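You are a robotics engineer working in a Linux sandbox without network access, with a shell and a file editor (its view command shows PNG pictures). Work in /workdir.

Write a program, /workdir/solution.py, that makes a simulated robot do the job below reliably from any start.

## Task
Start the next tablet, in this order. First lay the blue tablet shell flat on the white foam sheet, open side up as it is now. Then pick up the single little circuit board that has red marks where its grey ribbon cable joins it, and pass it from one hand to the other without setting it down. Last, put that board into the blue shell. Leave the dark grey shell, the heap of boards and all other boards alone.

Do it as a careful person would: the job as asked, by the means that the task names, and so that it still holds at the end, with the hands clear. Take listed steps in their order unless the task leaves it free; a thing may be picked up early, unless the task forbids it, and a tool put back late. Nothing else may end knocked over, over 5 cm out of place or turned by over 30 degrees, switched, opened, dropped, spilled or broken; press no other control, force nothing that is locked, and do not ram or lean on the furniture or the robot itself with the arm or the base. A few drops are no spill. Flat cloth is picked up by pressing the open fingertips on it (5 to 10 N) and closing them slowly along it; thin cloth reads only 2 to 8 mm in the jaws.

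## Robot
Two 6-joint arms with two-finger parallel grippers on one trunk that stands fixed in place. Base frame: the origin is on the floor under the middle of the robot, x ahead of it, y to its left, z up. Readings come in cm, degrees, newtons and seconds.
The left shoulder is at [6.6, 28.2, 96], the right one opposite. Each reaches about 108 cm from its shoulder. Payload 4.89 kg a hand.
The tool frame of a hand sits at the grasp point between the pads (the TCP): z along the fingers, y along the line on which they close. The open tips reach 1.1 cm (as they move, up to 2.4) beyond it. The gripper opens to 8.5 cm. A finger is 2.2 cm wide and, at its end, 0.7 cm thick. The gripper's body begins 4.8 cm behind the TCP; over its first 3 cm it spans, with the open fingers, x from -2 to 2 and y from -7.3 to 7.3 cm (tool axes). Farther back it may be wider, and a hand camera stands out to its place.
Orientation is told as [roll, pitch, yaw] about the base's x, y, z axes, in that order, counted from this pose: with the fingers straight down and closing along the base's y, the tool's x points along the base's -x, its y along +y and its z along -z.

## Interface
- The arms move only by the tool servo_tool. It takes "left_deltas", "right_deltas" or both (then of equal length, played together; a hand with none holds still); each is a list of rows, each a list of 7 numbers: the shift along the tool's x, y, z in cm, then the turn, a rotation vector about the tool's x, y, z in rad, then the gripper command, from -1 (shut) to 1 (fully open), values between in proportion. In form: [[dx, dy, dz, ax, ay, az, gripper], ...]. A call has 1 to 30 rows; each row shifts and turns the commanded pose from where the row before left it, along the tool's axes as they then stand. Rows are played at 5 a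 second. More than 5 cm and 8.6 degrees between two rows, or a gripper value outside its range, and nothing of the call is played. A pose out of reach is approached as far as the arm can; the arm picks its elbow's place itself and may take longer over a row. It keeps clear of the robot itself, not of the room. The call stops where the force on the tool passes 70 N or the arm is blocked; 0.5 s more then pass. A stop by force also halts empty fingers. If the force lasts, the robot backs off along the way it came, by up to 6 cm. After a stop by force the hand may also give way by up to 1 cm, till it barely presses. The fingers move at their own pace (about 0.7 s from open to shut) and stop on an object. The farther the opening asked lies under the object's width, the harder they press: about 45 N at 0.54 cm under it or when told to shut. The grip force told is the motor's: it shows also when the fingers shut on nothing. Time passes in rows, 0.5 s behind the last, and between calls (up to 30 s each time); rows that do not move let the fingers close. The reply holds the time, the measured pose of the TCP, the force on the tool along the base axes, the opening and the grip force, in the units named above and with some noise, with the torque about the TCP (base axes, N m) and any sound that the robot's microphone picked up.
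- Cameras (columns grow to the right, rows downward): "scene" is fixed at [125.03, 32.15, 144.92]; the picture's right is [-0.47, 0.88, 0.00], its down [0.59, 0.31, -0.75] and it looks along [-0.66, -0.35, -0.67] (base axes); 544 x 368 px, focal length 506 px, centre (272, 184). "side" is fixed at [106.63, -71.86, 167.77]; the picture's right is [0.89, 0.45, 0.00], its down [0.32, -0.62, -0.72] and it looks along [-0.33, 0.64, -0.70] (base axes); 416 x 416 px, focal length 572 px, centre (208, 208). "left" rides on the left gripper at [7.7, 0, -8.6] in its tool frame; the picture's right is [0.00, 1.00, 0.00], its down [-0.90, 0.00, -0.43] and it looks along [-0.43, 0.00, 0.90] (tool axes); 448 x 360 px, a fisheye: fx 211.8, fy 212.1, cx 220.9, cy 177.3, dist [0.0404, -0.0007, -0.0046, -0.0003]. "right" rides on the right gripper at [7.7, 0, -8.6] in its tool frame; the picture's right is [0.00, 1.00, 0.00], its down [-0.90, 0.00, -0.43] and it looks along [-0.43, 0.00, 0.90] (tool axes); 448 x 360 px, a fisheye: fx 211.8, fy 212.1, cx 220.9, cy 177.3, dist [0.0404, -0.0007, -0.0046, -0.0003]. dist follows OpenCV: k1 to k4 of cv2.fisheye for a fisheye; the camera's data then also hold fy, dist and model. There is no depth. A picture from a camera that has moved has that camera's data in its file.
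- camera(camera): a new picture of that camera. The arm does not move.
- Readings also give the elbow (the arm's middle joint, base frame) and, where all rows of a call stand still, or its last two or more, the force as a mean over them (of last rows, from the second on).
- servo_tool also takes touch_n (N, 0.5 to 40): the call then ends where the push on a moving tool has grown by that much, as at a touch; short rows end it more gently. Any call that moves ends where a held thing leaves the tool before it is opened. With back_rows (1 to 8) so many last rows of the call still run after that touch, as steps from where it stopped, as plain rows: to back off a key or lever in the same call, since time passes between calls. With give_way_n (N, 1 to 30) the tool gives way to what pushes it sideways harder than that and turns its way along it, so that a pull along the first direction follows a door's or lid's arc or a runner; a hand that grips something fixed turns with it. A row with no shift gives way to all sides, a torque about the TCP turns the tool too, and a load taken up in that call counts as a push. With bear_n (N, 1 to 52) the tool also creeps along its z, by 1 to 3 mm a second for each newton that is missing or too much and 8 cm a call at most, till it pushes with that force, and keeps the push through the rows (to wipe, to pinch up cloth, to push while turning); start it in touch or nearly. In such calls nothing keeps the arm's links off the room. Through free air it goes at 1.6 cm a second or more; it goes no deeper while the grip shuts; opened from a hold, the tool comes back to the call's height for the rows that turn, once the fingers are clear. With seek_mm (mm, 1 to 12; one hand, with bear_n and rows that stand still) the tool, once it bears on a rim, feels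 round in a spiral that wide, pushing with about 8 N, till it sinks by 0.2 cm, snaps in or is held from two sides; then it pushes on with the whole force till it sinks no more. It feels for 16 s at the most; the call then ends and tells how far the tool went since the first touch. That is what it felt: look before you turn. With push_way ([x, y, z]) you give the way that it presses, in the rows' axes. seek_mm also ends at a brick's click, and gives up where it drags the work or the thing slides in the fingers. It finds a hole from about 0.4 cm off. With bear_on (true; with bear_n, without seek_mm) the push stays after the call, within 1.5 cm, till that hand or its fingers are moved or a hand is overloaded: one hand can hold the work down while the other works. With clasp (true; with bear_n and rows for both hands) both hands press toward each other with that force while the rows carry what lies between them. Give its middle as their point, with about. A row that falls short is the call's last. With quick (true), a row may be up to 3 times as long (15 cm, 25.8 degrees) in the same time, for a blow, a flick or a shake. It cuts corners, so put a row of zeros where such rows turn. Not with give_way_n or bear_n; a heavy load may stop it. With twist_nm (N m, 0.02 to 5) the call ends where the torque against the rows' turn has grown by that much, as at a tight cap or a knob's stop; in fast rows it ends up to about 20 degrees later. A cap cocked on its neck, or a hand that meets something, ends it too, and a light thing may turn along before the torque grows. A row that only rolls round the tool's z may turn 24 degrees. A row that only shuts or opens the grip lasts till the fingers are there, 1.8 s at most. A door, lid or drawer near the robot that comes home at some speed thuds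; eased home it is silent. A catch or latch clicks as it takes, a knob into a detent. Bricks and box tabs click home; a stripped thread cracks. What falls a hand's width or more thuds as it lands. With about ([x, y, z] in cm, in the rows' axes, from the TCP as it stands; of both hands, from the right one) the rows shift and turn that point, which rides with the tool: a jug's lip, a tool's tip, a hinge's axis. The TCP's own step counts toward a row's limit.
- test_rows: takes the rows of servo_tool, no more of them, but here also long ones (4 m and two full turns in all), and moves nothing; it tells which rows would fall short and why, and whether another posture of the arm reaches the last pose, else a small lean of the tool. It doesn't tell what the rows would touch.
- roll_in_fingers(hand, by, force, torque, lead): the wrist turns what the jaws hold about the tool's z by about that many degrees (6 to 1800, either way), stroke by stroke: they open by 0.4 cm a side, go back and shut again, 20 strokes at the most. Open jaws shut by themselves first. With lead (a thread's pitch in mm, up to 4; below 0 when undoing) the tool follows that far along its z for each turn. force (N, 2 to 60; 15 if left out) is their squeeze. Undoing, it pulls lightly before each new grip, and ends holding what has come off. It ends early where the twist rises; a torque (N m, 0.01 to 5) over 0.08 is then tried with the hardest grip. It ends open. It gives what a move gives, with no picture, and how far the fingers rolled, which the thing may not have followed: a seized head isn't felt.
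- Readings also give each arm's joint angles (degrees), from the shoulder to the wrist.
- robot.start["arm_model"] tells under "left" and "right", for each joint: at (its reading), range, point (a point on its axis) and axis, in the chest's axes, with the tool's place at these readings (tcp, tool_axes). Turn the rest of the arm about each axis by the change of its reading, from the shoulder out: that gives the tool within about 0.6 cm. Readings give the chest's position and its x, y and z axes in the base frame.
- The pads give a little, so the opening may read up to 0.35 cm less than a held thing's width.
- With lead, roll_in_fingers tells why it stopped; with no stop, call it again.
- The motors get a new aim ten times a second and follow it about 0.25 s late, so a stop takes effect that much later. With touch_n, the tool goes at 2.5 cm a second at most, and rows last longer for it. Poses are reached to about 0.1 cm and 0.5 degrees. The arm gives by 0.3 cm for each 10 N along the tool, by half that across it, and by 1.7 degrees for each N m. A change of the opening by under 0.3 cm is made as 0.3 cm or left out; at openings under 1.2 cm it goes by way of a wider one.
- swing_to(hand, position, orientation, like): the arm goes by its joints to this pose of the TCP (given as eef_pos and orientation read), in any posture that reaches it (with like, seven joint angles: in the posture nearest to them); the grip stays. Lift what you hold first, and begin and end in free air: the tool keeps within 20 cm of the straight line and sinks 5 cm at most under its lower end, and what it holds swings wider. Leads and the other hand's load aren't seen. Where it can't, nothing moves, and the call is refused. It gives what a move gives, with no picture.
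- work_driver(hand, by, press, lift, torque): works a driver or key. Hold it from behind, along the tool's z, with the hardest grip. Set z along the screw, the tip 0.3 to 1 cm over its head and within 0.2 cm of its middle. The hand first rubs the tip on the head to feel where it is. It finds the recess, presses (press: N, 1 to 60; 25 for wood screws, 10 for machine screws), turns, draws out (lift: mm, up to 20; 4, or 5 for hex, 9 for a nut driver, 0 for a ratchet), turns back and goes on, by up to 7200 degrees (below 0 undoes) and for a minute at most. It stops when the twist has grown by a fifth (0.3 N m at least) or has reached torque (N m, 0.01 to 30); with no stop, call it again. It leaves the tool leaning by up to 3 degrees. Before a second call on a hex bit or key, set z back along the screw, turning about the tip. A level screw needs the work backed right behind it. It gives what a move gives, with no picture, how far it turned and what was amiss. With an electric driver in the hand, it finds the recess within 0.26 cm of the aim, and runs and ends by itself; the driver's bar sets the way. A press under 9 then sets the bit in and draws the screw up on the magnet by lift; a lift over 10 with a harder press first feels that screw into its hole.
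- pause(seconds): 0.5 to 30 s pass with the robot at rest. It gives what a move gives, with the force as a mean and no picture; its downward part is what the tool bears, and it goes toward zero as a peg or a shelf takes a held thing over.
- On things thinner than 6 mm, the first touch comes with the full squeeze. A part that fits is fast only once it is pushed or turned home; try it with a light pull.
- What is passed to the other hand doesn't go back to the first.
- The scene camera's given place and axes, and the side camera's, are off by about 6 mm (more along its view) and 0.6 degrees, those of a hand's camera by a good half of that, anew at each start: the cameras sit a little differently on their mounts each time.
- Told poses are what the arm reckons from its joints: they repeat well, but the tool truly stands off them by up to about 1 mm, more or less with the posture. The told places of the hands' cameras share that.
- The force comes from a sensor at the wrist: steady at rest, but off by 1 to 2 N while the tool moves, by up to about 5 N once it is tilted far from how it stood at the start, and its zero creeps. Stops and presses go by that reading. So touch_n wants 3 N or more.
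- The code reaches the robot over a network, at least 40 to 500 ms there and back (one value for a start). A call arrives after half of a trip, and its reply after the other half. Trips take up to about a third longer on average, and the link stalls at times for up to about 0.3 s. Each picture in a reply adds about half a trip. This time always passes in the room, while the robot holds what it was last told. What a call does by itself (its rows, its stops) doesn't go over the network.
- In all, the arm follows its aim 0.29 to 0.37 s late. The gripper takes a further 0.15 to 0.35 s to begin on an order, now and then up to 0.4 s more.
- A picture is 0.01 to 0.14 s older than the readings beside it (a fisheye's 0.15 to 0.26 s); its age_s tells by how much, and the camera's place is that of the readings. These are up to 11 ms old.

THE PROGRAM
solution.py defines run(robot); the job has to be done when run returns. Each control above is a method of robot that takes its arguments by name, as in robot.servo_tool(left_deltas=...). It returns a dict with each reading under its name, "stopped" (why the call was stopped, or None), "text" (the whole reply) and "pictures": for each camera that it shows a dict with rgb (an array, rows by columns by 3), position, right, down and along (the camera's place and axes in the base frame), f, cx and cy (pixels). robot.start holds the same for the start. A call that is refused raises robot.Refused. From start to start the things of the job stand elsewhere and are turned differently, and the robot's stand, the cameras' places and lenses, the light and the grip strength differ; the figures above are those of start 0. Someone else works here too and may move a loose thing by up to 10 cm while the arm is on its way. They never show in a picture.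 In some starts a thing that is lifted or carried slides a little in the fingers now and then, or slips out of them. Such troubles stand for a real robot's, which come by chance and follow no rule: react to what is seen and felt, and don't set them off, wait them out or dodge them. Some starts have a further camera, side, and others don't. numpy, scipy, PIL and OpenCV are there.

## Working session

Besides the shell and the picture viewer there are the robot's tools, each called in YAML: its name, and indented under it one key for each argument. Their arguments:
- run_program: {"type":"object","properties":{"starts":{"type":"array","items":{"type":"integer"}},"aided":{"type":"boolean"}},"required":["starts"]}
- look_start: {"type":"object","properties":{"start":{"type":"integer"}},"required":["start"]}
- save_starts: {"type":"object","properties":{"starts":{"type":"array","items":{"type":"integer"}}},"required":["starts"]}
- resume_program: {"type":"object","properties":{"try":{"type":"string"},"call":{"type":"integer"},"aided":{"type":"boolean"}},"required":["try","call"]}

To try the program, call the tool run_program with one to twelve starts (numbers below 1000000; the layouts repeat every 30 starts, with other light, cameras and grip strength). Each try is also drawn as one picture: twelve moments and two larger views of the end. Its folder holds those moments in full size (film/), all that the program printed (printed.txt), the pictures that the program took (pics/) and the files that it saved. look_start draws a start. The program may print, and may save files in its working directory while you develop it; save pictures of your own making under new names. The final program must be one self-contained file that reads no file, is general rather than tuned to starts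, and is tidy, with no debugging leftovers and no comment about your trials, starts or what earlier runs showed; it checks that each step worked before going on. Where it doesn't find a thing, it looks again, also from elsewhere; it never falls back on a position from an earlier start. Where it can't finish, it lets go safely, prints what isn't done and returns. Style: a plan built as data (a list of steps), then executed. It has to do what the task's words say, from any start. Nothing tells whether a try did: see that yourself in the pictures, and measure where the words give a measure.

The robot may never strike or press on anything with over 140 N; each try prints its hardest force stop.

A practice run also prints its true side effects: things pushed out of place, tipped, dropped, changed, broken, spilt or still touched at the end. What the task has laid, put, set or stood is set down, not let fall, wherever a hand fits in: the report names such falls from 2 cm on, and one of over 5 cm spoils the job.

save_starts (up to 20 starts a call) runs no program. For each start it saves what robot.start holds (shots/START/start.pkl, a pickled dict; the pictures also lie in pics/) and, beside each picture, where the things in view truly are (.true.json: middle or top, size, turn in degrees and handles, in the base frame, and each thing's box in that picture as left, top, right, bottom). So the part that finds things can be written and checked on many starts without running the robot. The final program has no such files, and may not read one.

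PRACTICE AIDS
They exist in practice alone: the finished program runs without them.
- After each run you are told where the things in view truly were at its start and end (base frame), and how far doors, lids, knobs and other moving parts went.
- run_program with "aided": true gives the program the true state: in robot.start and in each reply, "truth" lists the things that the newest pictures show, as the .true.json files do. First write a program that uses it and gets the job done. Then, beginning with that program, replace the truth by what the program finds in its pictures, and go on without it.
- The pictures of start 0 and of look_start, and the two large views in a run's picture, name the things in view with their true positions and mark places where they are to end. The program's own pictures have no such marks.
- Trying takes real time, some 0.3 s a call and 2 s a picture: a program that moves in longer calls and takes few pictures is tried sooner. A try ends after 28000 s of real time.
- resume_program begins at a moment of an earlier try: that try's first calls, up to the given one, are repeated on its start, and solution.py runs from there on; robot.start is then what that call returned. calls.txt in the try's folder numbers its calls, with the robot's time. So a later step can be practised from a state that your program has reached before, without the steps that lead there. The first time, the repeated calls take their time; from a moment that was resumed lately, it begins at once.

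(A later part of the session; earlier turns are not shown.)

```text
truly, at the end (base frame, cm): tablet shell middle [97.1, -8.2, 76.5], turned 90.0 degrees; foam sheet middle [97.1, -8.3, 76.0], its own corners [[81.8, 1.4, 76.1], [83.9, -17.3, 76.1], [112.4, -17.9, 75.8], [110.3, 0.8, 75.8]], 100% lying open; returned board middle [92.3, -9.3, 76.5], turned 16.0 degrees; steel bracket middle [74.9, -47.4, 96.6], turned -115.0 degrees; screw shaker middle [69.0, 33.5, 77.5], turned -70.0 degrees; tweezer leg middle [71.5, -52.4, 96.9], turned to -0.0 degrees (shut 0.0, open 3.0); tweezers middle [71.8, -52.4, 96.9], turned -56.0 degrees; earth cord middle [70.8, -19.7, 76.2]; sponge middle [72.0, -10.9, 77.6]; cover tray middle [74.0, -58.2, 94.4], turned 91.0 degrees; ribbon cable middle [77.4, -37.6, 76.7], turned to -0.7 degrees (shut 0.0, open 120.0); ribbon cable middle [77.2, -38.6, 76.1], turned to -0.4 degrees (shut 0.0, open 120.0); ribbon cable middle [80.4, -33.8, 77.5], turned to -8.6 degrees (shut 0.0, open 120.0); ribbon cable middle [78.6, -35.8, 76.1], turned to -0.9 degrees (shut 0.0, open 120.0); strap snap middle [80.2, -18.2, 77.0], turned 134.0 degrees; ribbon cable middle [79.1, -37.9, 76.8], turned to -3.1 degrees (shut 0.0, open 120.0)
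truly, parts that move: ribbon cable turns from 0 (shut) to 120 (open) degrees: 2 at the start, 2 to 2.3 on the way, 2.3 at the end; ribbon cable turns from 0 (shut) to 120 (open) degrees: 8.3 at the start, 8.3 to 8.7 on the way, 8.7 at the end; ribbon cable turns from 0 (shut) to 120 (open) degrees: -8.6 at the start, -8.6 to -8.6 on the way, -8.6 at the end; tweezer leg turns from 0 (shut) to 3 (open) degrees: -0 at the start, -0 to -0 on the way, -0 at the end; ribbon cable turns from 0 (shut) to 120 (open) degrees: -0.7 at the start, -0.7 to -0.7 on the way, -0.7 at the end; ribbon cable turns from 0 (shut) to 120 (open) degrees: -0.9 at the start, -0.9 to -0.9 on the way, -0.9 at the end; ribbon cable turns from 0 (shut) to 120 (open) degrees: -0.4 at the start, -0.4 to -0.4 on the way, -0.4 at the end; emergency stop slides from 0 (shut) to 6 (open) mm: 0 at the start, 0 to 0 on the way, 0 at the end
Done: the shell lies on the foam, and the board, passed from hand to hand, lies in the shell.

start 445: the program ran to its end; ended at 174 s after 84 calls; force stops 0; side effects: none; picture: runs/023_start445/film.png
truly, at the start (base frame, cm): tablet shell middle [80.6, 8.4, 76.4], turned 116.0 degrees; foam sheet middle [92.1, -13.3, 76.0], its own corners [[76.8, -3.6, 76.1], [78.9, -22.3, 76.1], [107.4, -23.0, 75.8], [105.3, -4.2, 75.8]], 100% lying open; returned board middle [67.0, -16.0, 79.4], turned 90.0 degrees; earth cord middle [65.8, -24.7, 76.2]; sponge middle [67.0, -16.0, 77.6]; strap snap middle [75.2, -23.2, 77.0], turned 134.0 degrees; ribbon cable middle [67.0, -11.4, 79.2], turned to 2.0 degrees (shut 0.0, open 120.0); wrist strap middle [77.8, -25.9, 77.1], its own corners [[75.4, -23.7, 76.1], [75.7, -23.4, 76.1], [75.7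, -23.4, 78.2], [75.5, -23.7, 78.2]], 17% lying open; steel bracket middle [69.9, -52.4, 96.6], turned -115.0 degrees; ribbon cable middle [75.4, -38.8, 77.5], turned to -8.6 degrees (shut 0.0, open 120.0); screw shaker middle [64.0, 28.5, 77.5], turned -70.0 degrees; ribbon cable middle [73.6, -40.8, 76.1], turned to -0.9 degrees (shut 0.0, open 120.0); ribbon cable middle [72.4, -42.6, 76.7], turned to -0.7 degrees (shut 0.0, open 120.0); ribbon cable middle [76.9, -38.9, 76.2], turned to 0.5 degrees (shut 0.0, open 120.0); ribbon cable middle [78.5, -39.3, 77.2], turned to -3.5 degrees (shut 0.0, open 120.0); ribbon cable middle [78.4, -40.0, 77.4], turned to -2.5 degrees (shut 0.0, open 120.0)
truly, at the end (base frame, cm): tablet shell middle [92.1, -13.3, 76.5], turned 90.0 degrees; foam sheet middle [92.1, -13.3, 76.0], its own corners [[76.8, -3.6, 76.1], [78.9, -22.3, 76.1], [107.4, -23.0, 75.8], [105.3, -4.2, 75.8]], 100% lying open; returned board middle [87.5, -14.4, 76.5], turned 15.0 degrees; screw shaker middle [64.0, 28.5, 77.5], turned -70.0 degrees; earth cord middle [65.8, -24.7, 76.2]; steel bracket middle [69.9, -52.4, 96.6], turned -115.0 degrees; sponge middle [67.0, -16.2, 77.6]; tweezer leg middle [66.5, -57.4, 96.9], turned to -0.0 degrees (shut 0.0, open 3.0); tweezers middle [66.8, -57.4, 96.9], turned -56.0 degrees; strap snap middle [75.2, -23.2, 77.0], turned 134.0 degrees; wrist strap middle [77.8, -25.9, 77.1], its own corners [[75.4, -23.7, 76.1], [75.7, -23.4, 76.1], [75.7, -23.4, 78.2], [75.5, -23.7, 78.2]], 17% lying open; ribbon cable middle [75.4, -38.8, 77.5], turned to -8.6 degrees (shut 0.0, open 120.0); ribbon cable middle [72.4, -42.6, 76.7], turned to -0.7 degrees (shut 0.0, open 120.0); ribbon cable middle [73.6, -40.8,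 76.1], turned to -0.9 degrees (shut 0.0, open 120.0); ribbon cable middle [72.2, -43.6, 76.1], turned to -0.4 degrees (shut 0.0, open 120.0); ribbon cable middle [74.1, -42.9, 76.8], turned to -3.1 degrees (shut 0.0, open 120.0)
truly, parts that move: ribbon cable turns from 0 (shut) to 120 (open) degrees: 2 at the start, 2 to 2 on the way, 2 at the end; ribbon cable turns from 0 (shut) to 120 (open) degrees: -8.6 at the start, -8.6 to -8.6 on the way, -8.6 at the end; ribbon cable turns from 0 (shut) to 120 (open) degrees: -0.9 at the start, -0.9 to -0.9 on the way, -0.9 at the end; ribbon cable turns from 0 (shut) to 120 (open) degrees: -0.7 at the start, -0.7 to -0.7 on the way, -0.7 at the end; ribbon cable turns from 0 (shut) to 120 (open) degrees: 0.5 at the start, 0.5 to 0.5 on the way, 0.5 at the end; ribbon cable turns from 0 (shut) to 120 (open) degrees: -3.5 at the start, -3.5 to -3.5 on the way, -3.5 at the end; ribbon cable turns from 0 (shut) to 120 (open) degrees: -2.5 at the start, -2.5 to -2.5 on the way, -2.5 at the end; tweezer leg turns from 0 (shut) to 3 (open) degrees: -0 at the start, -0 to -0 on the way, -0 at the end
Done: the shell lies on the foam, and the board, passed from hand to hand, lies in the shell.

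start 446: the program ran to its end; ended at 191 s after 86 calls; force stops 0; side effects: none; picture: runs/023_start446/film.png
truly, at the start (base frame, cm): tablet shell middle [74.0, 11.4, 76.4], turned 12.0 degrees; foam sheet middle [102.1, -8.3, 76.0], its own corners [[86.8, 1.4, 76.1], [88.9, -17.3, 76.1], [117.4, -18.0, 75.8], [115.3, 0.8, 75.8]], 100% lying open; returned board middle [77.0, -11.0, 79.4], turned 90.0 degrees; steel bracket middle [79.9, -47.4, 96.6], turned -115.0 degrees; tweezer leg middle [76.5, -52.4, 96.9], turned to -0.0 degrees (shut 0.0, open 3.0); earth cord middle [75.8, -19.7, 76.2]; tweezers middle [76.8, -52.4, 96.9], turned -56.0 degrees; ribbon cable middle [82.4, -37.6, 76.7], turned to -0.7 degrees (shut 0.0, open 120.0); ribbon cable middle [85.4, -33.8, 77.5], turned to -8.6 degrees (shut 0.0, open 120.0); ribbon cable middle [82.2, -38.6, 76.1], turned to -0.4 degrees (shut 0.0, open 120.0); ribbon cable middle [83.6, -35.8, 76.1], turned to -0.9 degrees (shut 0.0, open 120.0); ribbon cable middle [84.1, -37.9, 76.8], turned to -3.1 degrees (shut 0.0, open 120.0); ribbon cable middle [83.7, -38.8, 76.8], turned to -2.8 degrees (shut 0.0, open 120.0); sponge middle [77.0, -11.0, 77.6]; screw shaker middle [74.0, 33.5, 77.5], turned -70.0 degrees; ribbon cable middle [85.7, -38.2, 77.3], turned to 0.8 degrees (shut 0.0, open 120.0)
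truly, at the end (base frame, cm): tablet shell middle [102.1, -8.2, 76.5], turned -90.0 degrees; foam sheet middle [102.1, -8.3, 76.0], its own corners [[86.8, 1.4, 76.1], [88.9, -17.3, 76.1], [117.4, -17.9, 75.8], [115.3, 0.8, 75.8]], 100% lying open; returned board middle [96.1, -9.3, 76.5], turned 23.0 degrees; steel bracket middle [79.9, -47.4, 96.6], turned -115.0 degrees; screw shaker middle [74.0, 33.5, 77.5], turned -70.0 degrees; tweezer leg middle [76.5, -52.4, 96.9], turned to -0.0 degrees (shut 0.0, open 3.0); tweezers middle [76.8, -52.4, 96.9], turned -56.0 degrees; earth cord middle [75.8, -19.7, 76.2]; sponge middle [77.0, -11.4, 77.6]; cover tray middle [79.0, -58.2, 94.4], turned 91.0 degrees
truly, parts that move: tweezer leg turns from 0 (shut) to 3 (open) degrees: -0 at the start, -0 to -0 on the way, -0 at the end; ribbon cable turns from 0 (shut) to 120 (open) degrees: -0.7 at the start, -0.7 to -0.7 on the way, -0.7 at the end; ribbon cable turns from 0 (shut) to 120 (open) degrees: -8.6 at the start, -8.6 to -8.6 on the way, -8.6 at the end; ribbon cable turns from 0 (shut) to 120 (open) degrees: -0.4 at the start, -0.4 to -0.4 on the way, -0.4 at the end; ribbon cable turns from 0 (shut) to 120 (open) degrees: -0.9 at the start, -0.9 to -0.9 on the way, -0.9 at the end; ribbon cable turns from 0 (shut) to 120 (open) degrees: -3.1 at the start, -3.1 to -3.1 on the way, -3.1 at the end; ribbon cable turns from 0 (shut) to 120 (open) degrees: -2.8 at the start, -2.8 to -2.8 on the way, -2.8 at the end; ribbon cable turns from 0 (shut) to 120 (open) degrees: 0.8 at the start, 0.8 to 0.8 on the way, 0.8 at the end
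Done: the shell lies on the foam, and the board, passed from hand to hand, lies in the shell.

start 447: the program ran to its end; ended at 220 s after 86 calls; force stops 0; side effects: none; picture: runs/023_start447/film.png
truly, at the start (base frame, cm): tablet shell middle [71.5, 10.1, 76.4], turned 173.0 degrees; foam sheet middle [97.1, -8.3, 76.0], its own corners [[81.8, 1.4, 76.1], [83.9, -17.3, 76.1], [112.4, -18.0, 75.8], [110.3, 0.8, 75.8]], 100% lying open; returned board middle [72.0, -11.0, 79.4], turned 90.0 degrees; screw shaker middle [69.0, 33.5, 77.5], turned -70.0 degrees; earth cord middle [70.8, -19.7, 76.2]; sponge middle [72.0, -11.0, 77.6]; ribbon cable middle [72.0, -6.4, 79.2], turned to 2.0 degrees (shut 0.0, open 120.0); emergency stop middle [93.1, 41.5, 84.6], slid to 0.0 (shut 0.0, open 0.6); ribbon cable middle [72.0, 0.1, 78.5], turned to 8.3 degrees (shut 0.0, open 120.0); strap snap middle [80.2, -18.2, 77.0], turned 134.0 degrees; belt stop button middle [92.5, 49.7, 82.2], slid to -0.0 (shut 0.0, open 0.4); steel bracket middle [74.9, -47.4, 96.6], turned -115.0 degrees; wrist strap middle [82.8, -20.9, 77.1], its own corners [[80.4, -18.7, 76.1], [80.7, -18.4, 76.1], [80.7, -18.4, 78.2], [80.5, -18.7, 78.2]], 17% lying open; ribbon cable middle [80.4, -33.8, 77.5], turned to -8.6 degrees (shut 0.0, open 120.0); belt start button middle [92.5, 54.7, 82.2], slid to -0.0 (shut 0.0, open 0.4); ribbon cable middle [77.4, -37.6, 76.7], turned to -0.7 degrees (shut 0.0, open 120.0)
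truly, at the end (base frame, cm): tablet shell middle [97.0, -8.2, 76.5], turned 91.0 degrees; foam sheet middle [97.1, -8.3, 76.0], its own corners [[81.8, 1.4, 76.1], [83.9, -17.3, 76.1], [112.4, -17.9, 75.8], [110.3, 0.8, 75.8]], 100% lying open; returned board middle [92.4, -9.4, 76.5], turned 16.0 degrees; steel bracket middle [74.9, -47.4, 96.6], turned -115.0 degrees; screw shaker middle [69.0, 33.5, 77.5], turned -70.0 degrees; tweezer leg middle [71.5, -52.4, 96.9], turned to -0.0 degrees (shut 0.0, open 3.0); tweezers middle [71.8, -52.4, 96.9], turned -56.0 degrees; earth cord middle [70.8, -19.7, 76.2]; sponge middle [72.0, -10.8, 77.6]; cover tray middle [74.0, -58.2, 94.4], turned 91.0 degrees; ribbon cable middle [77.4, -37.6, 76.7], turned to -0.7 degrees (shut 0.0, open 120.0); ribbon cable middle [77.2, -38.6, 76.1], turned to -0.4 degrees (shut 0.0, open 120.0); ribbon cable middle [80.4, -33.8, 77.5], turned to -8.6 degrees (shut 0.0, open 120.0); ribbon cable middle [78.6, -35.8, 76.1], turned to -0.9 degrees (shut 0.0, open 120.0); strap snap middle [80.2, -18.2, 77.0], turned 134.0 degrees; ribbon cable middle [79.1, -37.9, 76.8], turned to -3.1 degrees (shut 0.0, open 120.0)
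truly, parts that move: ribbon cable turns from 0 (shut) to 120 (open) degrees: 2 at the start, 2 to 2.2 on the way, 2.2 at the end; emergency stop slides from 0 (shut) to 6 (open) mm: 0 at the start, 0 to 0 on the way, 0 at the end; ribbon cable turns from 0 (shut) to 120 (open) degrees: 8.3 at the start, 8.3 to 8.8 on the way, 8.8 at the end; belt stop button slides from 0 (shut) to 4 (open) mm: -0 at the start, -0 to -0 on the way, -0 at the end; ribbon cable turns from 0 (shut) to 120 (open) degrees: -8.6 at the start, -8.6 to -8.6 on the way, -8.6 at the end; belt start button slides from 0 (shut) to 4 (open) mm: -0 at the start, -0 to -0 on the way, -0 at the end; ribbon cable turns from 0 (shut) to 120 (open) degrees: -0.7 at the start, -0.7 to -0.7 on the way, -0.7 at the end; tweezer leg turns from 0 (shut) to 3 (open) degrees: -0 at the start, -0 to -0 on the way, -0 at the end
Done: the shell lies on the foam, and the board, passed from hand to hand, lies in the shell.

start 448: the program ran to its end; ended at 309 s after 154 calls; force stops 0; side effects: none; picture: runs/023_start448/film.png
truly, at the start (base frame, cm): tablet shell middle [79.1, 12.2, 76.4], turned 93.0 degrees; foam sheet middle [97.1, -13.3, 76.0], its own corners [[81.8, -3.6, 76.1], [83.9, -22.3, 76.1], [112.4, -23.0, 75.8], [110.3, -4.2, 75.8]], 100% lying open; returned board middle [72.0, -16.0, 79.4], turned 90.0 degrees; steel bracket middle [74.9, -52.4, 96.6], turned -115.0 degrees; tweezer leg middle [71.5, -57.4, 96.9], turned to -0.0 degrees (shut 0.0, open 3.0); tweezers middle [71.8, -57.4, 96.9], turned -56.0 degrees; earth cord middle [70.8, -24.7, 76.2]; screw shaker middle [69.0, 28.5, 77.5], turned -70.0 degrees; sponge middle [72.0, -16.0, 77.6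]; strap snap middle [80.2, -23.2, 77.0], turned 134.0 degrees; ribbon cable middle [80.4, -38.8, 77.5], turned to -8.6 degrees (shut 0.0, open 120.0); wrist strap middle [82.8, -25.9, 77.1], its own corners [[80.4, -23.7, 76.1], [80.7, -23.4, 76.1], [80.7, -23.4, 78.2], [80.5, -23.7, 78.2]], 17% lying open; emergency stop middle [93.1, 36.5, 84.6], slid to 0.0 (shut 0.0, open 0.6); ribbon cable middle [72.0, -11.4, 79.2], turned to 2.0 degrees (shut 0.0, open 120.0); ribbon cable middle [77.4, -42.6, 76.7], turned to -0.7 degrees (shut 0.0, open 120.0); ribbon cable middle [78.6, -40.8, 76.1], turned to -0.9 degrees (shut 0.0, open 120.0)
truly, at the end (base frame, cm): tablet shell middle [97.2, -13.4, 76.5], turned 90.0 degrees; foam sheet middle [97.1, -13.3, 76.0], its own corners [[81.8, -3.6, 76.1], [83.9, -22.3, 76.1], [112.4, -23.0, 75.8], [110.3, -4.2, 75.8]], 100% lying open; returned board middle [92.3, -14.5, 76.5], turned 16.0 degrees; screw shaker middle [69.0, 28.5, 77.5], turned -70.0 degrees; earth cord middle [70.8, -24.7, 76.2]; sponge middle [72.0, -16.0, 77.6]; tweezer leg middle [71.5, -57.4, 96.9], turned to -0.0 degrees (shut 0.0, open 3.0); tweezers middle [71.8, -57.4, 96.9], turned -56.0 degrees; strap snap middle [80.2, -23.2, 77.0], turned 134.0 degrees; ribbon cable middle [77.4, -42.6, 76.7], turned to -0.7 degrees (shut 0.0, open 120.0); ribbon cable middle [80.4, -38.8, 77.5], turned to -8.6 degrees (shut 0.0, open 120.0); wrist strap middle [82.8, -25.9, 77.1], its own corners [[80.4, -23.7, 76.1], [80.7, -23.4, 76.1], [80.7, -23.4, 78.2], [80.5, -23.7, 78.2]], 17% lying open; ribbon cable middle [78.6, -40.8, 76.1], turned to -0.9 degrees (shut 0.0, open 120.0); ribbon cable middle [77.2, -43.6, 76.1], turned to -0.4 degrees (shut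 0.0, open 120.0); ribbon cable middle [79.1, -42.9, 76.8], turned to -3.1 degrees (shut 0.0, open 120.0); ribbon cable middle [78.7, -43.8, 76.8], turned to -2.8 degrees (shut 0.0, open 120.0)
truly, parts that move: tweezer leg turns from 0 (shut) to 3 (open) degrees: -0 at the start, -0 to -0 on the way, -0 at the end; ribbon cable turns from 0 (shut) to 120 (open) degrees: -8.6 at the start, -8.6 to -8.6 on the way, -8.6 at the end; emergency stop slides from 0 (shut) to 6 (open) mm: 0 at the start, 0 to 0 on the way, 0 at the end; ribbon cable turns from 0 (shut) to 120 (open) degrees: 2 at the start, 2 to 2 on the way, 2 at the end; ribbon cable turns from 0 (shut) to 120 (open) degrees: -0.7 at the start, -0.7 to -0.7 on the way, -0.7 at the end; ribbon cable turns from 0 (shut) to 120 (open) degrees: -0.9 at the start, -0.9 to -0.9 on the way, -0.9 at the end; belt stop button slides from 0 (shut) to 4 (open) mm: -0 at the start, -0 to -0 on the way, -0 at the end; belt start button slides from 0 (shut) to 4 (open) mm: -0 at the start, -0 to -0 on the way, -0 at the end
Trying to lay the shell on the foam: the right arm stopped: stopped in row 6 (right hand): the held thing left the tool; the commanded pose is now the measured one.
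Trying to lay the shell on the foam: the right arm stopped: stopped in row 6 (right hand): the held thing left the tool; the commanded pose is now the measured one.
Trying to lay the shell on the foam: the right arm stopped: stopped in row 6 (right hand): the held thing left the tool; the commanded pose is now the measured one.
Done: the shell lies on the foam, and the board, passed from hand to hand, lies in the shell.

start 449: the program ran to its end; ended at 185 s after 86 calls; force stops 0; side effects: none; picture: runs/023_start449/film.png
truly, at the start (base frame, cm): tablet shell middle [69.9, 8.3, 76.4], turned 168.0 degrees; foam sheet middle [97.1, -8.3, 76.0], its own corners [[81.8, 1.4, 76.1], [83.9, -17.3, 76.1], [112.4, -18.0, 75.8], [110.3, 0.8, 75.8]], 100% lying open; returned board middle [72.0, -11.0, 79.4], turned 90.0 degrees; screw shaker middle [69.0, 33.5, 77.5], turned -70.0 degrees; steel bracket middle [74.9, -47.4, 96.6], turned -115.0 degrees; earth cord middle [70.8, -19.7, 76.2]; tweezer leg middle [71.5, -52.4, 96.9], turned to -0.0 degrees (shut 0.0, open 3.0); emergency stop middle [93.1, 41.5, 84.6], slid to 0.0 (shut 0.0, open 0.6); sponge middle [72.0, -11.0, 77.6]; tweezers middle [71.8, -52.4, 96.9], turned -56.0 degrees; ribbon cable middle [72.0, -6.4, 79.2], turned to 2.0 degrees (shut 0.0, open 120.0); belt stop button middle [92.5, 49.7, 82.2], slid to -0.0 (shut 0.0, open 0.4); strap snap middle [80.2, -18.2, 77.0], turned 134.0 degrees; ribbon cable middle [77.4, -37.6, 76.7], turned to -0.7 degrees (shut 0.0, open 120.0); ribbon cable middle [72.0, 0.1, 78.5], turned to 8.3 degrees (shut 0.0, open 120.0); ribbon cable middle [80.4, -33.8, 77.5], turned to -8.6 degrees (shut 0.0, open 120.0)
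truly, at the end (base frame, cm): tablet shell middle [97.5, -8.4, 76.5], turned 90.0 degrees; foam sheet middle [97.1, -8.7, 76.0], its own corners [[81.7, 0.8, 76.1], [83.9, -17.9, 76.1], [112.4, -18.2, 75.8], [110.2, 0.5, 75.8]], 100% lying open; returned board middle [92.8, -9.5, 76.5], turned 16.0 degrees; steel bracket middle [74.9, -47.4, 96.6], turned -115.0 degrees; screw shaker middle [69.0, 33.5, 77.5], turned -70.0 degrees; tweezer leg middle [71.5, -52.4, 96.9], turned to -0.0 degrees (shut 0.0, open 3.0); tweezers middle [71.8, -52.4, 96.9], turned -56.0 degrees; earth cord middle [70.8, -19.7, 76.2]; sponge middle [72.0, -10.7, 77.6]; cover tray middle [74.0, -58.2, 94.4], turned 91.0 degrees; ribbon cable middle [77.4, -37.6, 76.7], turned to -0.7 degrees (shut 0.0, open 120.0); ribbon cable middle [77.2, -38.6, 76.1], turned to -0.4 degrees (shut 0.0, open 120.0); ribbon cable middle [80.4, -33.8, 77.5], turned to -8.6 degrees (shut 0.0, open 120.0); ribbon cable middle [78.6, -35.8, 76.1], turned to -0.9 degrees (shut 0.0, open 120.0); strap snap middle [80.2, -18.2, 77.0], turned 134.0 degrees; ribbon cable middle [79.1, -37.9, 76.8], turned to -3.1 degrees (shut 0.0, open 120.0)
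truly, parts that move: tweezer leg turns from 0 (shut) to 3 (open) degrees: -0 at the start, -0 to -0 on the way, -0 at the end; emergency stop slides from 0 (shut) to 6 (open) mm: 0 at the start, 0 to 0 on the way, 0 at the end; ribbon cable turns from 0 (shut) to 120 (open) degrees: 2 at the start, 2 to 2.2 on the way, 2.2 at the end; belt stop button slides from 0 (shut) to 4 (open) mm: -0 at the start, -0 to -0 on the way, -0 at the end; ribbon cable turns from 0 (shut) to 120 (open) degrees: -0.7 at the start, -0.7 to -0.7 on the way, -0.7 at the end; ribbon cable turns from 0 (shut) to 120 (open) degrees: 8.3 at the start, 8.3 to 8.8 on the way, 8.8 at the end; ribbon cable turns from 0 (shut) to 120 (open) degrees: -8.6 at the start, -8.6 to -8.6 on the way, -8.6 at the end; ribbon cable turns from 0 (shut) to 120 (open) degrees: -0.4 at the start, -0.4 to -0.4 on the way, -0.4 at the end
Done: the shell lies on the foam, and the board, passed from hand to hand, lies in the shell.

start 450: the program ran to its end; ended at 196 s after 86 calls; force stops 0; side effects: none; picture: runs/023_start450/film.png
truly, at the start (base frame, cm): tablet shell middle [68.5, 9.0, 76.4], turned -163.0 degrees; foam sheet middle [97.1, -8.3, 76.0], its own corners [[81.8, 1.4, 76.1], [83.9, -17.3, 76.1], [112.4, -18.0, 75.8], [110.3, 0.8, 75.8]], 100% lying open; returned board middle [72.0, -11.0, 79.4], turned 90.0 degrees; earth cord middle [70.8, -19.7, 76.2]; sponge middle [72.0, -11.0, 77.6]; screw shaker middle [69.0, 33.5, 77.5], turned -70.0 degrees; ribbon cable middle [72.0, -6.4, 79.2], turned to 2.0 degrees (shut 0.0, open 120.0); tweezer leg middle [71.5, -52.4, 96.9], turned to -0.0 degrees (shut 0.0, open 3.0); tweezers middle [71.8, -52.4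, 96.9], turned -56.0 degrees; strap snap middle [80.2, -18.2, 77.0], turned 134.0 degrees; ribbon cable middle [77.4, -37.6, 76.7], turned to -0.7 degrees (shut 0.0, open 120.0); ribbon cable middle [80.4, -33.8, 77.5], turned to -8.6 degrees (shut 0.0, open 120.0); ribbon cable middle [78.6, -35.8, 76.1], turned to -0.9 degrees (shut 0.0, open 120.0); ribbon cable middle [77.2, -38.6, 76.1], turned to -0.4 degrees (shut 0.0, open 120.0); ribbon cable middle [72.0, 0.1, 78.5], turned to 8.3 degrees (shut 0.0, open 120.0); wrist strap middle [82.8, -20.9, 77.1], its own corners [[80.4, -18.7, 76.1], [80.7, -18.4, 76.1], [80.7, -18.4, 78.2], [80.5, -18.7, 78.2]], 17% lying open
truly, at the end (base frame, cm): tablet shell middle [97.0, -8.3, 76.5], turned 91.0 degrees; foam sheet middle [97.1, -8.3, 76.0], its own corners [[81.8, 1.4, 76.1], [83.9, -17.3, 76.1], [112.4, -17.9, 75.8], [110.3, 0.8, 75.8]], 100% lying open; returned board middle [92.5, -9.5, 76.5], turned 17.0 degrees; screw shaker middle [69.0, 33.5, 77.5], turned -70.0 degrees; tweezer leg middle [71.5, -52.4, 96.9], turned to -0.0 degrees (shut 0.0, open 3.0); tweezers middle [71.8, -52.4, 96.9], turned -56.0 degrees; earth cord middle [70.8, -19.7, 76.2]; sponge middle [72.0, -11.3, 77.6]; ribbon cable middle [77.4, -37.6, 76.7], turned to -0.7 degrees (shut 0.0, open 120.0); cover tray middle [74.0, -58.2, 94.4], turned 91.0 degrees; ribbon cable middle [77.2, -38.6, 76.1], turned to -0.4 degrees (shut 0.0, open 120.0); ribbon cable middle [80.4, -33.8, 77.5], turned to -8.6 degrees (shut 0.0, open 120.0); ribbon cable middle [78.6, -35.8, 76.1], turned to -0.9 degrees (shut 0.0, open 120.0); strap snap middle [80.2, -18.2, 77.0], turned 134.0 degrees; ribbon cable middle [79.1, -37.9, 76.8], turned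 to -3.1 degrees (shut 0.0, open 120.0); ribbon cable middle [78.7, -38.8, 76.8], turned to -2.8 degrees (shut 0.0, open 120.0)
truly, parts that move: ribbon cable turns from 0 (shut) to 120 (open) degrees: 2 at the start, 2 to 2 on the way, 2 at the end; tweezer leg turns from 0 (shut) to 3 (open) degrees: -0 at the start, -0 to -0 on the way, -0 at the end; ribbon cable turns from 0 (shut) to 120 (open) degrees: -0.7 at the start, -0.7 to -0.7 on the way, -0.7 at the end; ribbon cable turns from 0 (shut) to 120 (open) degrees: -8.6 at the start, -8.6 to -8.6 on the way, -8.6 at the end; ribbon cable turns from 0 (shut) to 120 (open) degrees: -0.9 at the start, -0.9 to -0.9 on the way, -0.9 at the end; ribbon cable turns from 0 (shut) to 120 (open) degrees: -0.4 at the start, -0.4 to -0.4 on the way, -0.4 at the end; ribbon cable turns from 0 (shut) to 120 (open) degrees: 8.3 at the start, 8.3 to 8.7 on the way, 8.7 at the end; emergency stop slides from 0 (shut) to 6 (open) mm: 0 at the start, 0 to 0 on the way, 0 at the end
Done: the shell lies on the foam, and the board, passed from hand to hand, lies in the shell.

start 451: the program ran to its end; ended at 250 s after 116 calls; force stops 0; side effects: none; picture: runs/023_start451/film.png
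truly, at the start (base frame, cm): tablet shell middle [91.8, 15.0, 76.4], turned 5.0 degrees; foam sheet middle [102.1, -13.3, 76.0], its own corners [[86.8, -3.6, 76.1], [88.9, -22.3, 76.1], [117.4, -23.0, 75.8], [115.3, -4.2, 75.8]], 100% lying open; returned board middle [77.0, -16.0, 79.4], turned 90.0 degrees; screw shaker middle [74.0, 28.5, 77.5], turned -70.0 degrees; ribbon cable middle [77.0, -11.4, 79.2], turned to 2.0 degrees (shut 0.0, open 120.0); sponge middle [77.0, -16.0, 77.6]; ribbon cable middle [77.0, -4.9, 78.5], turned to 8.3 degrees (shut 0.0, open 120.0); earth cord middle [75.8, -24.7, 76.2]; emergency stop middle [98.1, 36.5, 84.6], slid to 0.0 (shut 0.0, open 0.6); strap snap middle [85.2, -23.2, 77.0], turned 134.0 degrees; belt stop button middle [97.5, 44.7, 82.2], slid to -0.0 (shut 0.0, open 0.4); wrist strap middle [87.8, -25.9, 77.1], its own corners [[85.4, -23.7, 76.1], [85.7, -23.4, 76.1], [85.7, -23.4, 78.2], [85.5, -23.7, 78.2]], 17% lying open
truly, at the end (base frame, cm): tablet shell middle [102.1, -13.1, 76.5], turned -90.0 degrees; foam sheet middle [102.1, -13.3, 76.0], its own corners [[86.8, -3.6, 76.1], [88.9, -22.3, 76.1], [117.4, -22.9, 75.8], [115.3, -4.2, 75.8]], 100% lying open; returned board middle [95.0, -15.8, 76.7], turned 33.0 degrees; screw shaker middle [74.0, 28.5, 77.5], turned -70.0 degrees; earth cord middle [75.8, -24.7, 76.2]; sponge middle [77.0, -16.2, 77.6]; steel bracket middle [79.9, -52.4, 96.6], turned -115.0 degrees; tweezer leg middle [76.5, -57.4, 96.9], turned to -0.0 degrees (shut 0.0, open 3.0); tweezers middle [76.8, -57.4, 96.9], turned -56.0 degrees
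truly, parts that move: ribbon cable turns from 0 (shut) to 120 (open) degrees: 2 at the start, 2 to 2.2 on the way, 2.2 at the end; ribbon cable turns from 0 (shut) to 120 (open) degrees: 8.3 at the start, 8.3 to 8.8 on the way, 8.8 at the end; emergency stop slides from 0 (shut) to 6 (open) mm: 0 at the start, 0 to 0 on the way, 0 at the end; belt stop button slides from 0 (shut) to 4 (open) mm: -0 at the start, -0 to -0 on the way, -0 at the end; tweezer leg turns from 0 (shut) to 3 (open) degrees: -0 at the start, -0 to -0 on the way, -0 at the end; belt speed dial turns from 0 (shut) to 90 (open) degrees: 0 at the start, 0 to 0 on the way, 0 at the end; ribbon cable turns from 0 (shut) to 120 (open) degrees: -8.6 at the start, -8.6 to -8.6 on the way, -8.6 at the end; ribbon cable turns from 0 (shut) to 120 (open) degrees: -0.2 at the start, -0.2 to -0.2 on the way, -0.2 at the end
Done: the shell lies on the foam, and the board, passed from hand to hand, lies in the shell.

start 452: the program ran to its end; ended at 249 s after 108 calls; force stops 0; side effects: none; picture: runs/023_start452/film.png
truly, at the start (base frame, cm): tablet shell middle [77.3, 11.8, 76.4], turned 92.0 degrees; foam sheet middle [97.1, -13.3, 76.0], its own corners [[81.8, -3.6, 76.1], [83.9, -22.3, 76.1], [112.4, -23.0, 75.8], [110.3, -4.2, 75.8]], 100% lying open; returned board middle [72.0, -16.0, 79.4], turned 90.0 degrees; screw shaker middle [69.0, 28.5, 77.5], turned -70.0 degrees; earth cord middle [70.8, -24.7, 76.2]; sponge middle [72.0, -16.0, 77.6]; ribbon cable middle [72.0, -11.4, 79.2], turned to 2.0 degrees (shut 0.0, open 120.0); strap snap middle [80.2, -23.2, 77.0], turned 134.0 degrees; wrist strap middle [82.8, -25.9, 77.1], its own corners [[80.4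, -23.7, 76.1], [80.7, -23.4, 76.1], [80.7, -23.4, 78.2], [80.5, -23.7, 78.2]], 17% lying open; steel bracket middle [74.9, -52.4, 96.6], turned -115.0 degrees; ribbon cable middle [72.0, -4.9, 78.5], turned to 8.3 degrees (shut 0.0, open 120.0); ribbon cable middle [80.4, -38.8, 77.5], turned to -8.6 degrees (shut 0.0, open 120.0); emergency stop middle [93.1, 36.5, 84.6], slid to 0.0 (shut 0.0, open 0.6); ribbon cable middle [77.4, -42.6, 76.7], turned to -0.7 degrees (shut 0.0, open 120.0); ribbon cable middle [78.6, -40.8, 76.1], turned to -0.9 degrees (shut 0.0, open 120.0); belt stop button middle [92.5, 44.7, 82.2], slid to -0.0 (shut 0.0, open 0.4)
truly, at the end (base frame, cm): tablet shell middle [97.2, -13.3, 76.5], turned 90.0 degrees; foam sheet middle [97.1, -13.3, 76.0], its own corners [[81.8, -3.6, 76.1], [83.9, -22.3, 76.1], [112.4, -23.0, 75.8], [110.3, -4.2, 75.8]], 100% lying open; returned board middle [92.5, -14.3, 76.5], turned 16.0 degrees; screw shaker middle [69.0, 28.5, 77.5], turned -70.0 degrees; earth cord middle [70.8, -24.7, 76.2]; sponge middle [72.0, -15.8, 77.6]; strap snap middle [80.2, -23.2, 77.0], turned 134.0 degrees; ribbon cable middle [77.4, -42.6, 76.7], turned to -0.7 degrees (shut 0.0, open 120.0); ribbon cable middle [80.4, -38.8, 77.5], turned to -8.6 degrees (shut 0.0, open 120.0); wrist strap middle [82.8, -25.9, 77.1], its own corners [[80.4, -23.7, 76.1], [80.7, -23.4, 76.1], [80.7, -23.4, 78.2], [80.5, -23.7, 78.2]], 17% lying open; ribbon cable middle [78.6, -40.8, 76.1], turned to -0.9 degrees (shut 0.0, open 120.0); ribbon cable middle [77.2, -43.6, 76.1], turned to -0.4 degrees (shut 0.0, open 120.0); ribbon cable middle [79.1, -42.9, 76.8], turned to -3.1 degrees (shut 0.0, open 120.0); ribbon cable middle [78.7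, -43.8, 76.8], turned to -2.8 degrees (shut 0.0, open 120.0)
truly, parts that move: ribbon cable turns from 0 (shut) to 120 (open) degrees: 2 at the start, 2 to 2 on the way, 2 at the end; ribbon cable turns from 0 (shut) to 120 (open) degrees: 8.3 at the start, 8.3 to 8.7 on the way, 8.7 at the end; ribbon cable turns from 0 (shut) to 120 (open) degrees: -8.6 at the start, -8.6 to -8.6 on the way, -8.6 at the end; emergency stop slides from 0 (shut) to 6 (open) mm: 0 at the start, 0 to 0 on the way, 0 at the end; ribbon cable turns from 0 (shut) to 120 (open) degrees: -0.7 at the start, -0.7 to -0.7 on the way, -0.7 at the end; ribbon cable turns from 0 (shut) to 120 (open) degrees: -0.9 at the start, -0.9 to -0.9 on the way, -0.9 at the end; belt stop button slides from 0 (shut) to 4 (open) mm: -0 at the start, -0 to -0 on the way, -0 at the end; belt start button slides from 0 (shut) to 4 (open) mm: -0 at the start, -0 to -0 on the way, -0 at the end
Trying to lay the shell on the foam: the right arm stopped: stopped in row 1 (right hand): the held thing left the tool; the commanded pose is now the measured one.
Done: the shell lies on the foam, and the board, passed from hand to hand, lies in the shell.

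start 453: the program ran to its end; ended at 480 s after 217 calls; force stops 1, the hardest at 70 N; side effects: none; picture: runs/023_start453/film.png
truly, at the start (base frame, cm): tablet shell middle [73.2, 15.4, 76.4], turned -4.0 degrees; foam sheet middle [97.1, -3.3, 76.0], its own corners [[81.8, 6.4, 76.1], [83.9, -12.3, 76.1], [112.4, -13.0, 75.8], [110.3, 5.8, 75.8]], 100% lying open; returned board middle [72.0, -6.0, 79.4], turned 90.0 degrees; screw shaker middle [69.0, 38.5, 77.5], turned -70.0 degrees; ribbon cable middle [72.0, -1.4, 79.2], turned to 2.0 degrees (shut 0.0, open 120.0); sponge middle [72.0, -6.0, 77.6]; earth cord middle [70.8, -14.7, 76.2]; ribbon cable middle [72.0, 5.1, 78.5], turned to 8.3 degrees (shut 0.0, open 120.0); steel bracket middle [74.9, -42.4, 96.6], turned -115.0 degrees; strap snap middle [80.2, -13.2, 77.0], turned 134.0 degrees; emergency stop middle [93.1, 46.5, 84.6], slid to 0.0 (shut 0.0, open 0.6); wrist strap middle [82.8, -15.9, 77.1], its own corners [[80.4, -13.7, 76.1], [80.7, -13.4, 76.1], [80.7, -13.4, 78.2], [80.5, -13.7, 78.2]], 17% lying open; tweezer leg middle [71.5, -47.4, 96.9], turned to -0.0 degrees (shut 0.0, open 3.0); tweezers middle [71.8, -47.4, 96.9], turned -56.0 degrees; ribbon cable middle [80.4, -28.8, 77.5], turned to -8.6 degrees (shut 0.0, open 120.0); ribbon cable middle [77.4, -32.6, 76.7], turned to -0.7 degrees (shut 0.0, open 120.0)
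truly, at the end (base frame, cm): tablet shell middle [96.6, -3.4, 76.5], turned -91.0 degrees; foam sheet middle [97.1, -3.3, 76.0], its own corners [[81.8, 6.4, 76.1], [83.9, -12.3, 76.1], [112.4, -13.0, 75.8], [110.3, 5.8, 75.8]], 100% lying open; returned board middle [92.3, -4.6, 76.5], turned 14.0 degrees; steel bracket middle [74.9, -42.4, 96.6], turned -115.0 degrees; tweezer leg middle [71.5, -47.4, 96.9], turned to -0.0 degrees (shut 0.0, open 3.0); tweezers middle [71.8, -47.4, 96.9], turned -56.0 degrees; screw shaker middle [69.0, 38.5, 77.5], turned -70.0 degrees; cover tray middle [74.0, -53.2, 94.4], turned 91.0 degrees; earth cord middle [70.8, -14.7, 76.2]; foam tray middle [74.4, -53.6, 90.3], turned -89.0 degrees; ribbon cable middle [77.4, -32.6, 76.7], turned to -0.7 degrees (shut 0.0, open 120.0); ribbon cable middle [77.2, -33.6, 76.1], turned to -0.4 degrees (shut 0.0, open 120.0); sponge middle [72.1, -5.8, 77.6]; ribbon cable middle [78.7, -33.8, 76.8], turned to -2.8 degrees (shut 0.0, open 120.0); ribbon cable middle [78.6, -30.8, 76.1], turned to -0.9 degrees (shut 0.0, open 120.0); ribbon cable middle [79.1, -32.9, 76.8], turned to -3.1 degrees (shut 0.0, open 120.0)
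truly, parts that move: ribbon cable turns from 0 (shut) to 120 (open) degrees: 2 at the start, 2 to 2.2 on the way, 2.2 at the end; ribbon cable turns from 0 (shut) to 120 (open) degrees: 8.3 at the start, 8.3 to 8.7 on the way, 8.7 at the end; emergency stop slides from 0 (shut) to 6 (open) mm: 0 at the start, 0 to 0 on the way, 0 at the end; tweezer leg turns from 0 (shut) to 3 (open) degrees: -0 at the start, -0 to -0 on the way, -0 at the end; ribbon cable turns from 0 (shut) to 120 (open) degrees: -8.6 at the start, -8.6 to -8.6 on the way, -8.6 at the end; ribbon cable turns from 0 (shut) to 120 (open) degrees: -0.7 at the start, -0.7 to -0.7 on the way, -0.7 at the end; ribbon cable turns from 0 (shut) to 120 (open) degrees: -0.4 at the start, -0.4 to -0.4 on the way, -0.4 at the end; ribbon cable turns from 0 (shut) to 120 (open) degrees: -0.9 at the start, -0.9 to -0.9 on the way, -0.9 at the end
Trying to lay the shell on the foam: the right arm stopped: stopped in row 9 (right hand): the force on the tool passed its limit at 70 N (the readings are from after the stop); the commanded pose is now the measured one.
Trying to pass the board to the other hand: the right arm stopped: stopped in row 12 (right hand): the held thing left the tool; the commanded pose is now the measured one.
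Trying to fetch the board, if it has fallen: the right arm stopped: stopped in row 14 (right hand): the held thing left the tool; the commanded pose is now the measured one.
Done: the shell lies on the foam, and the board, passed from hand to hand, lies in the shell.
```

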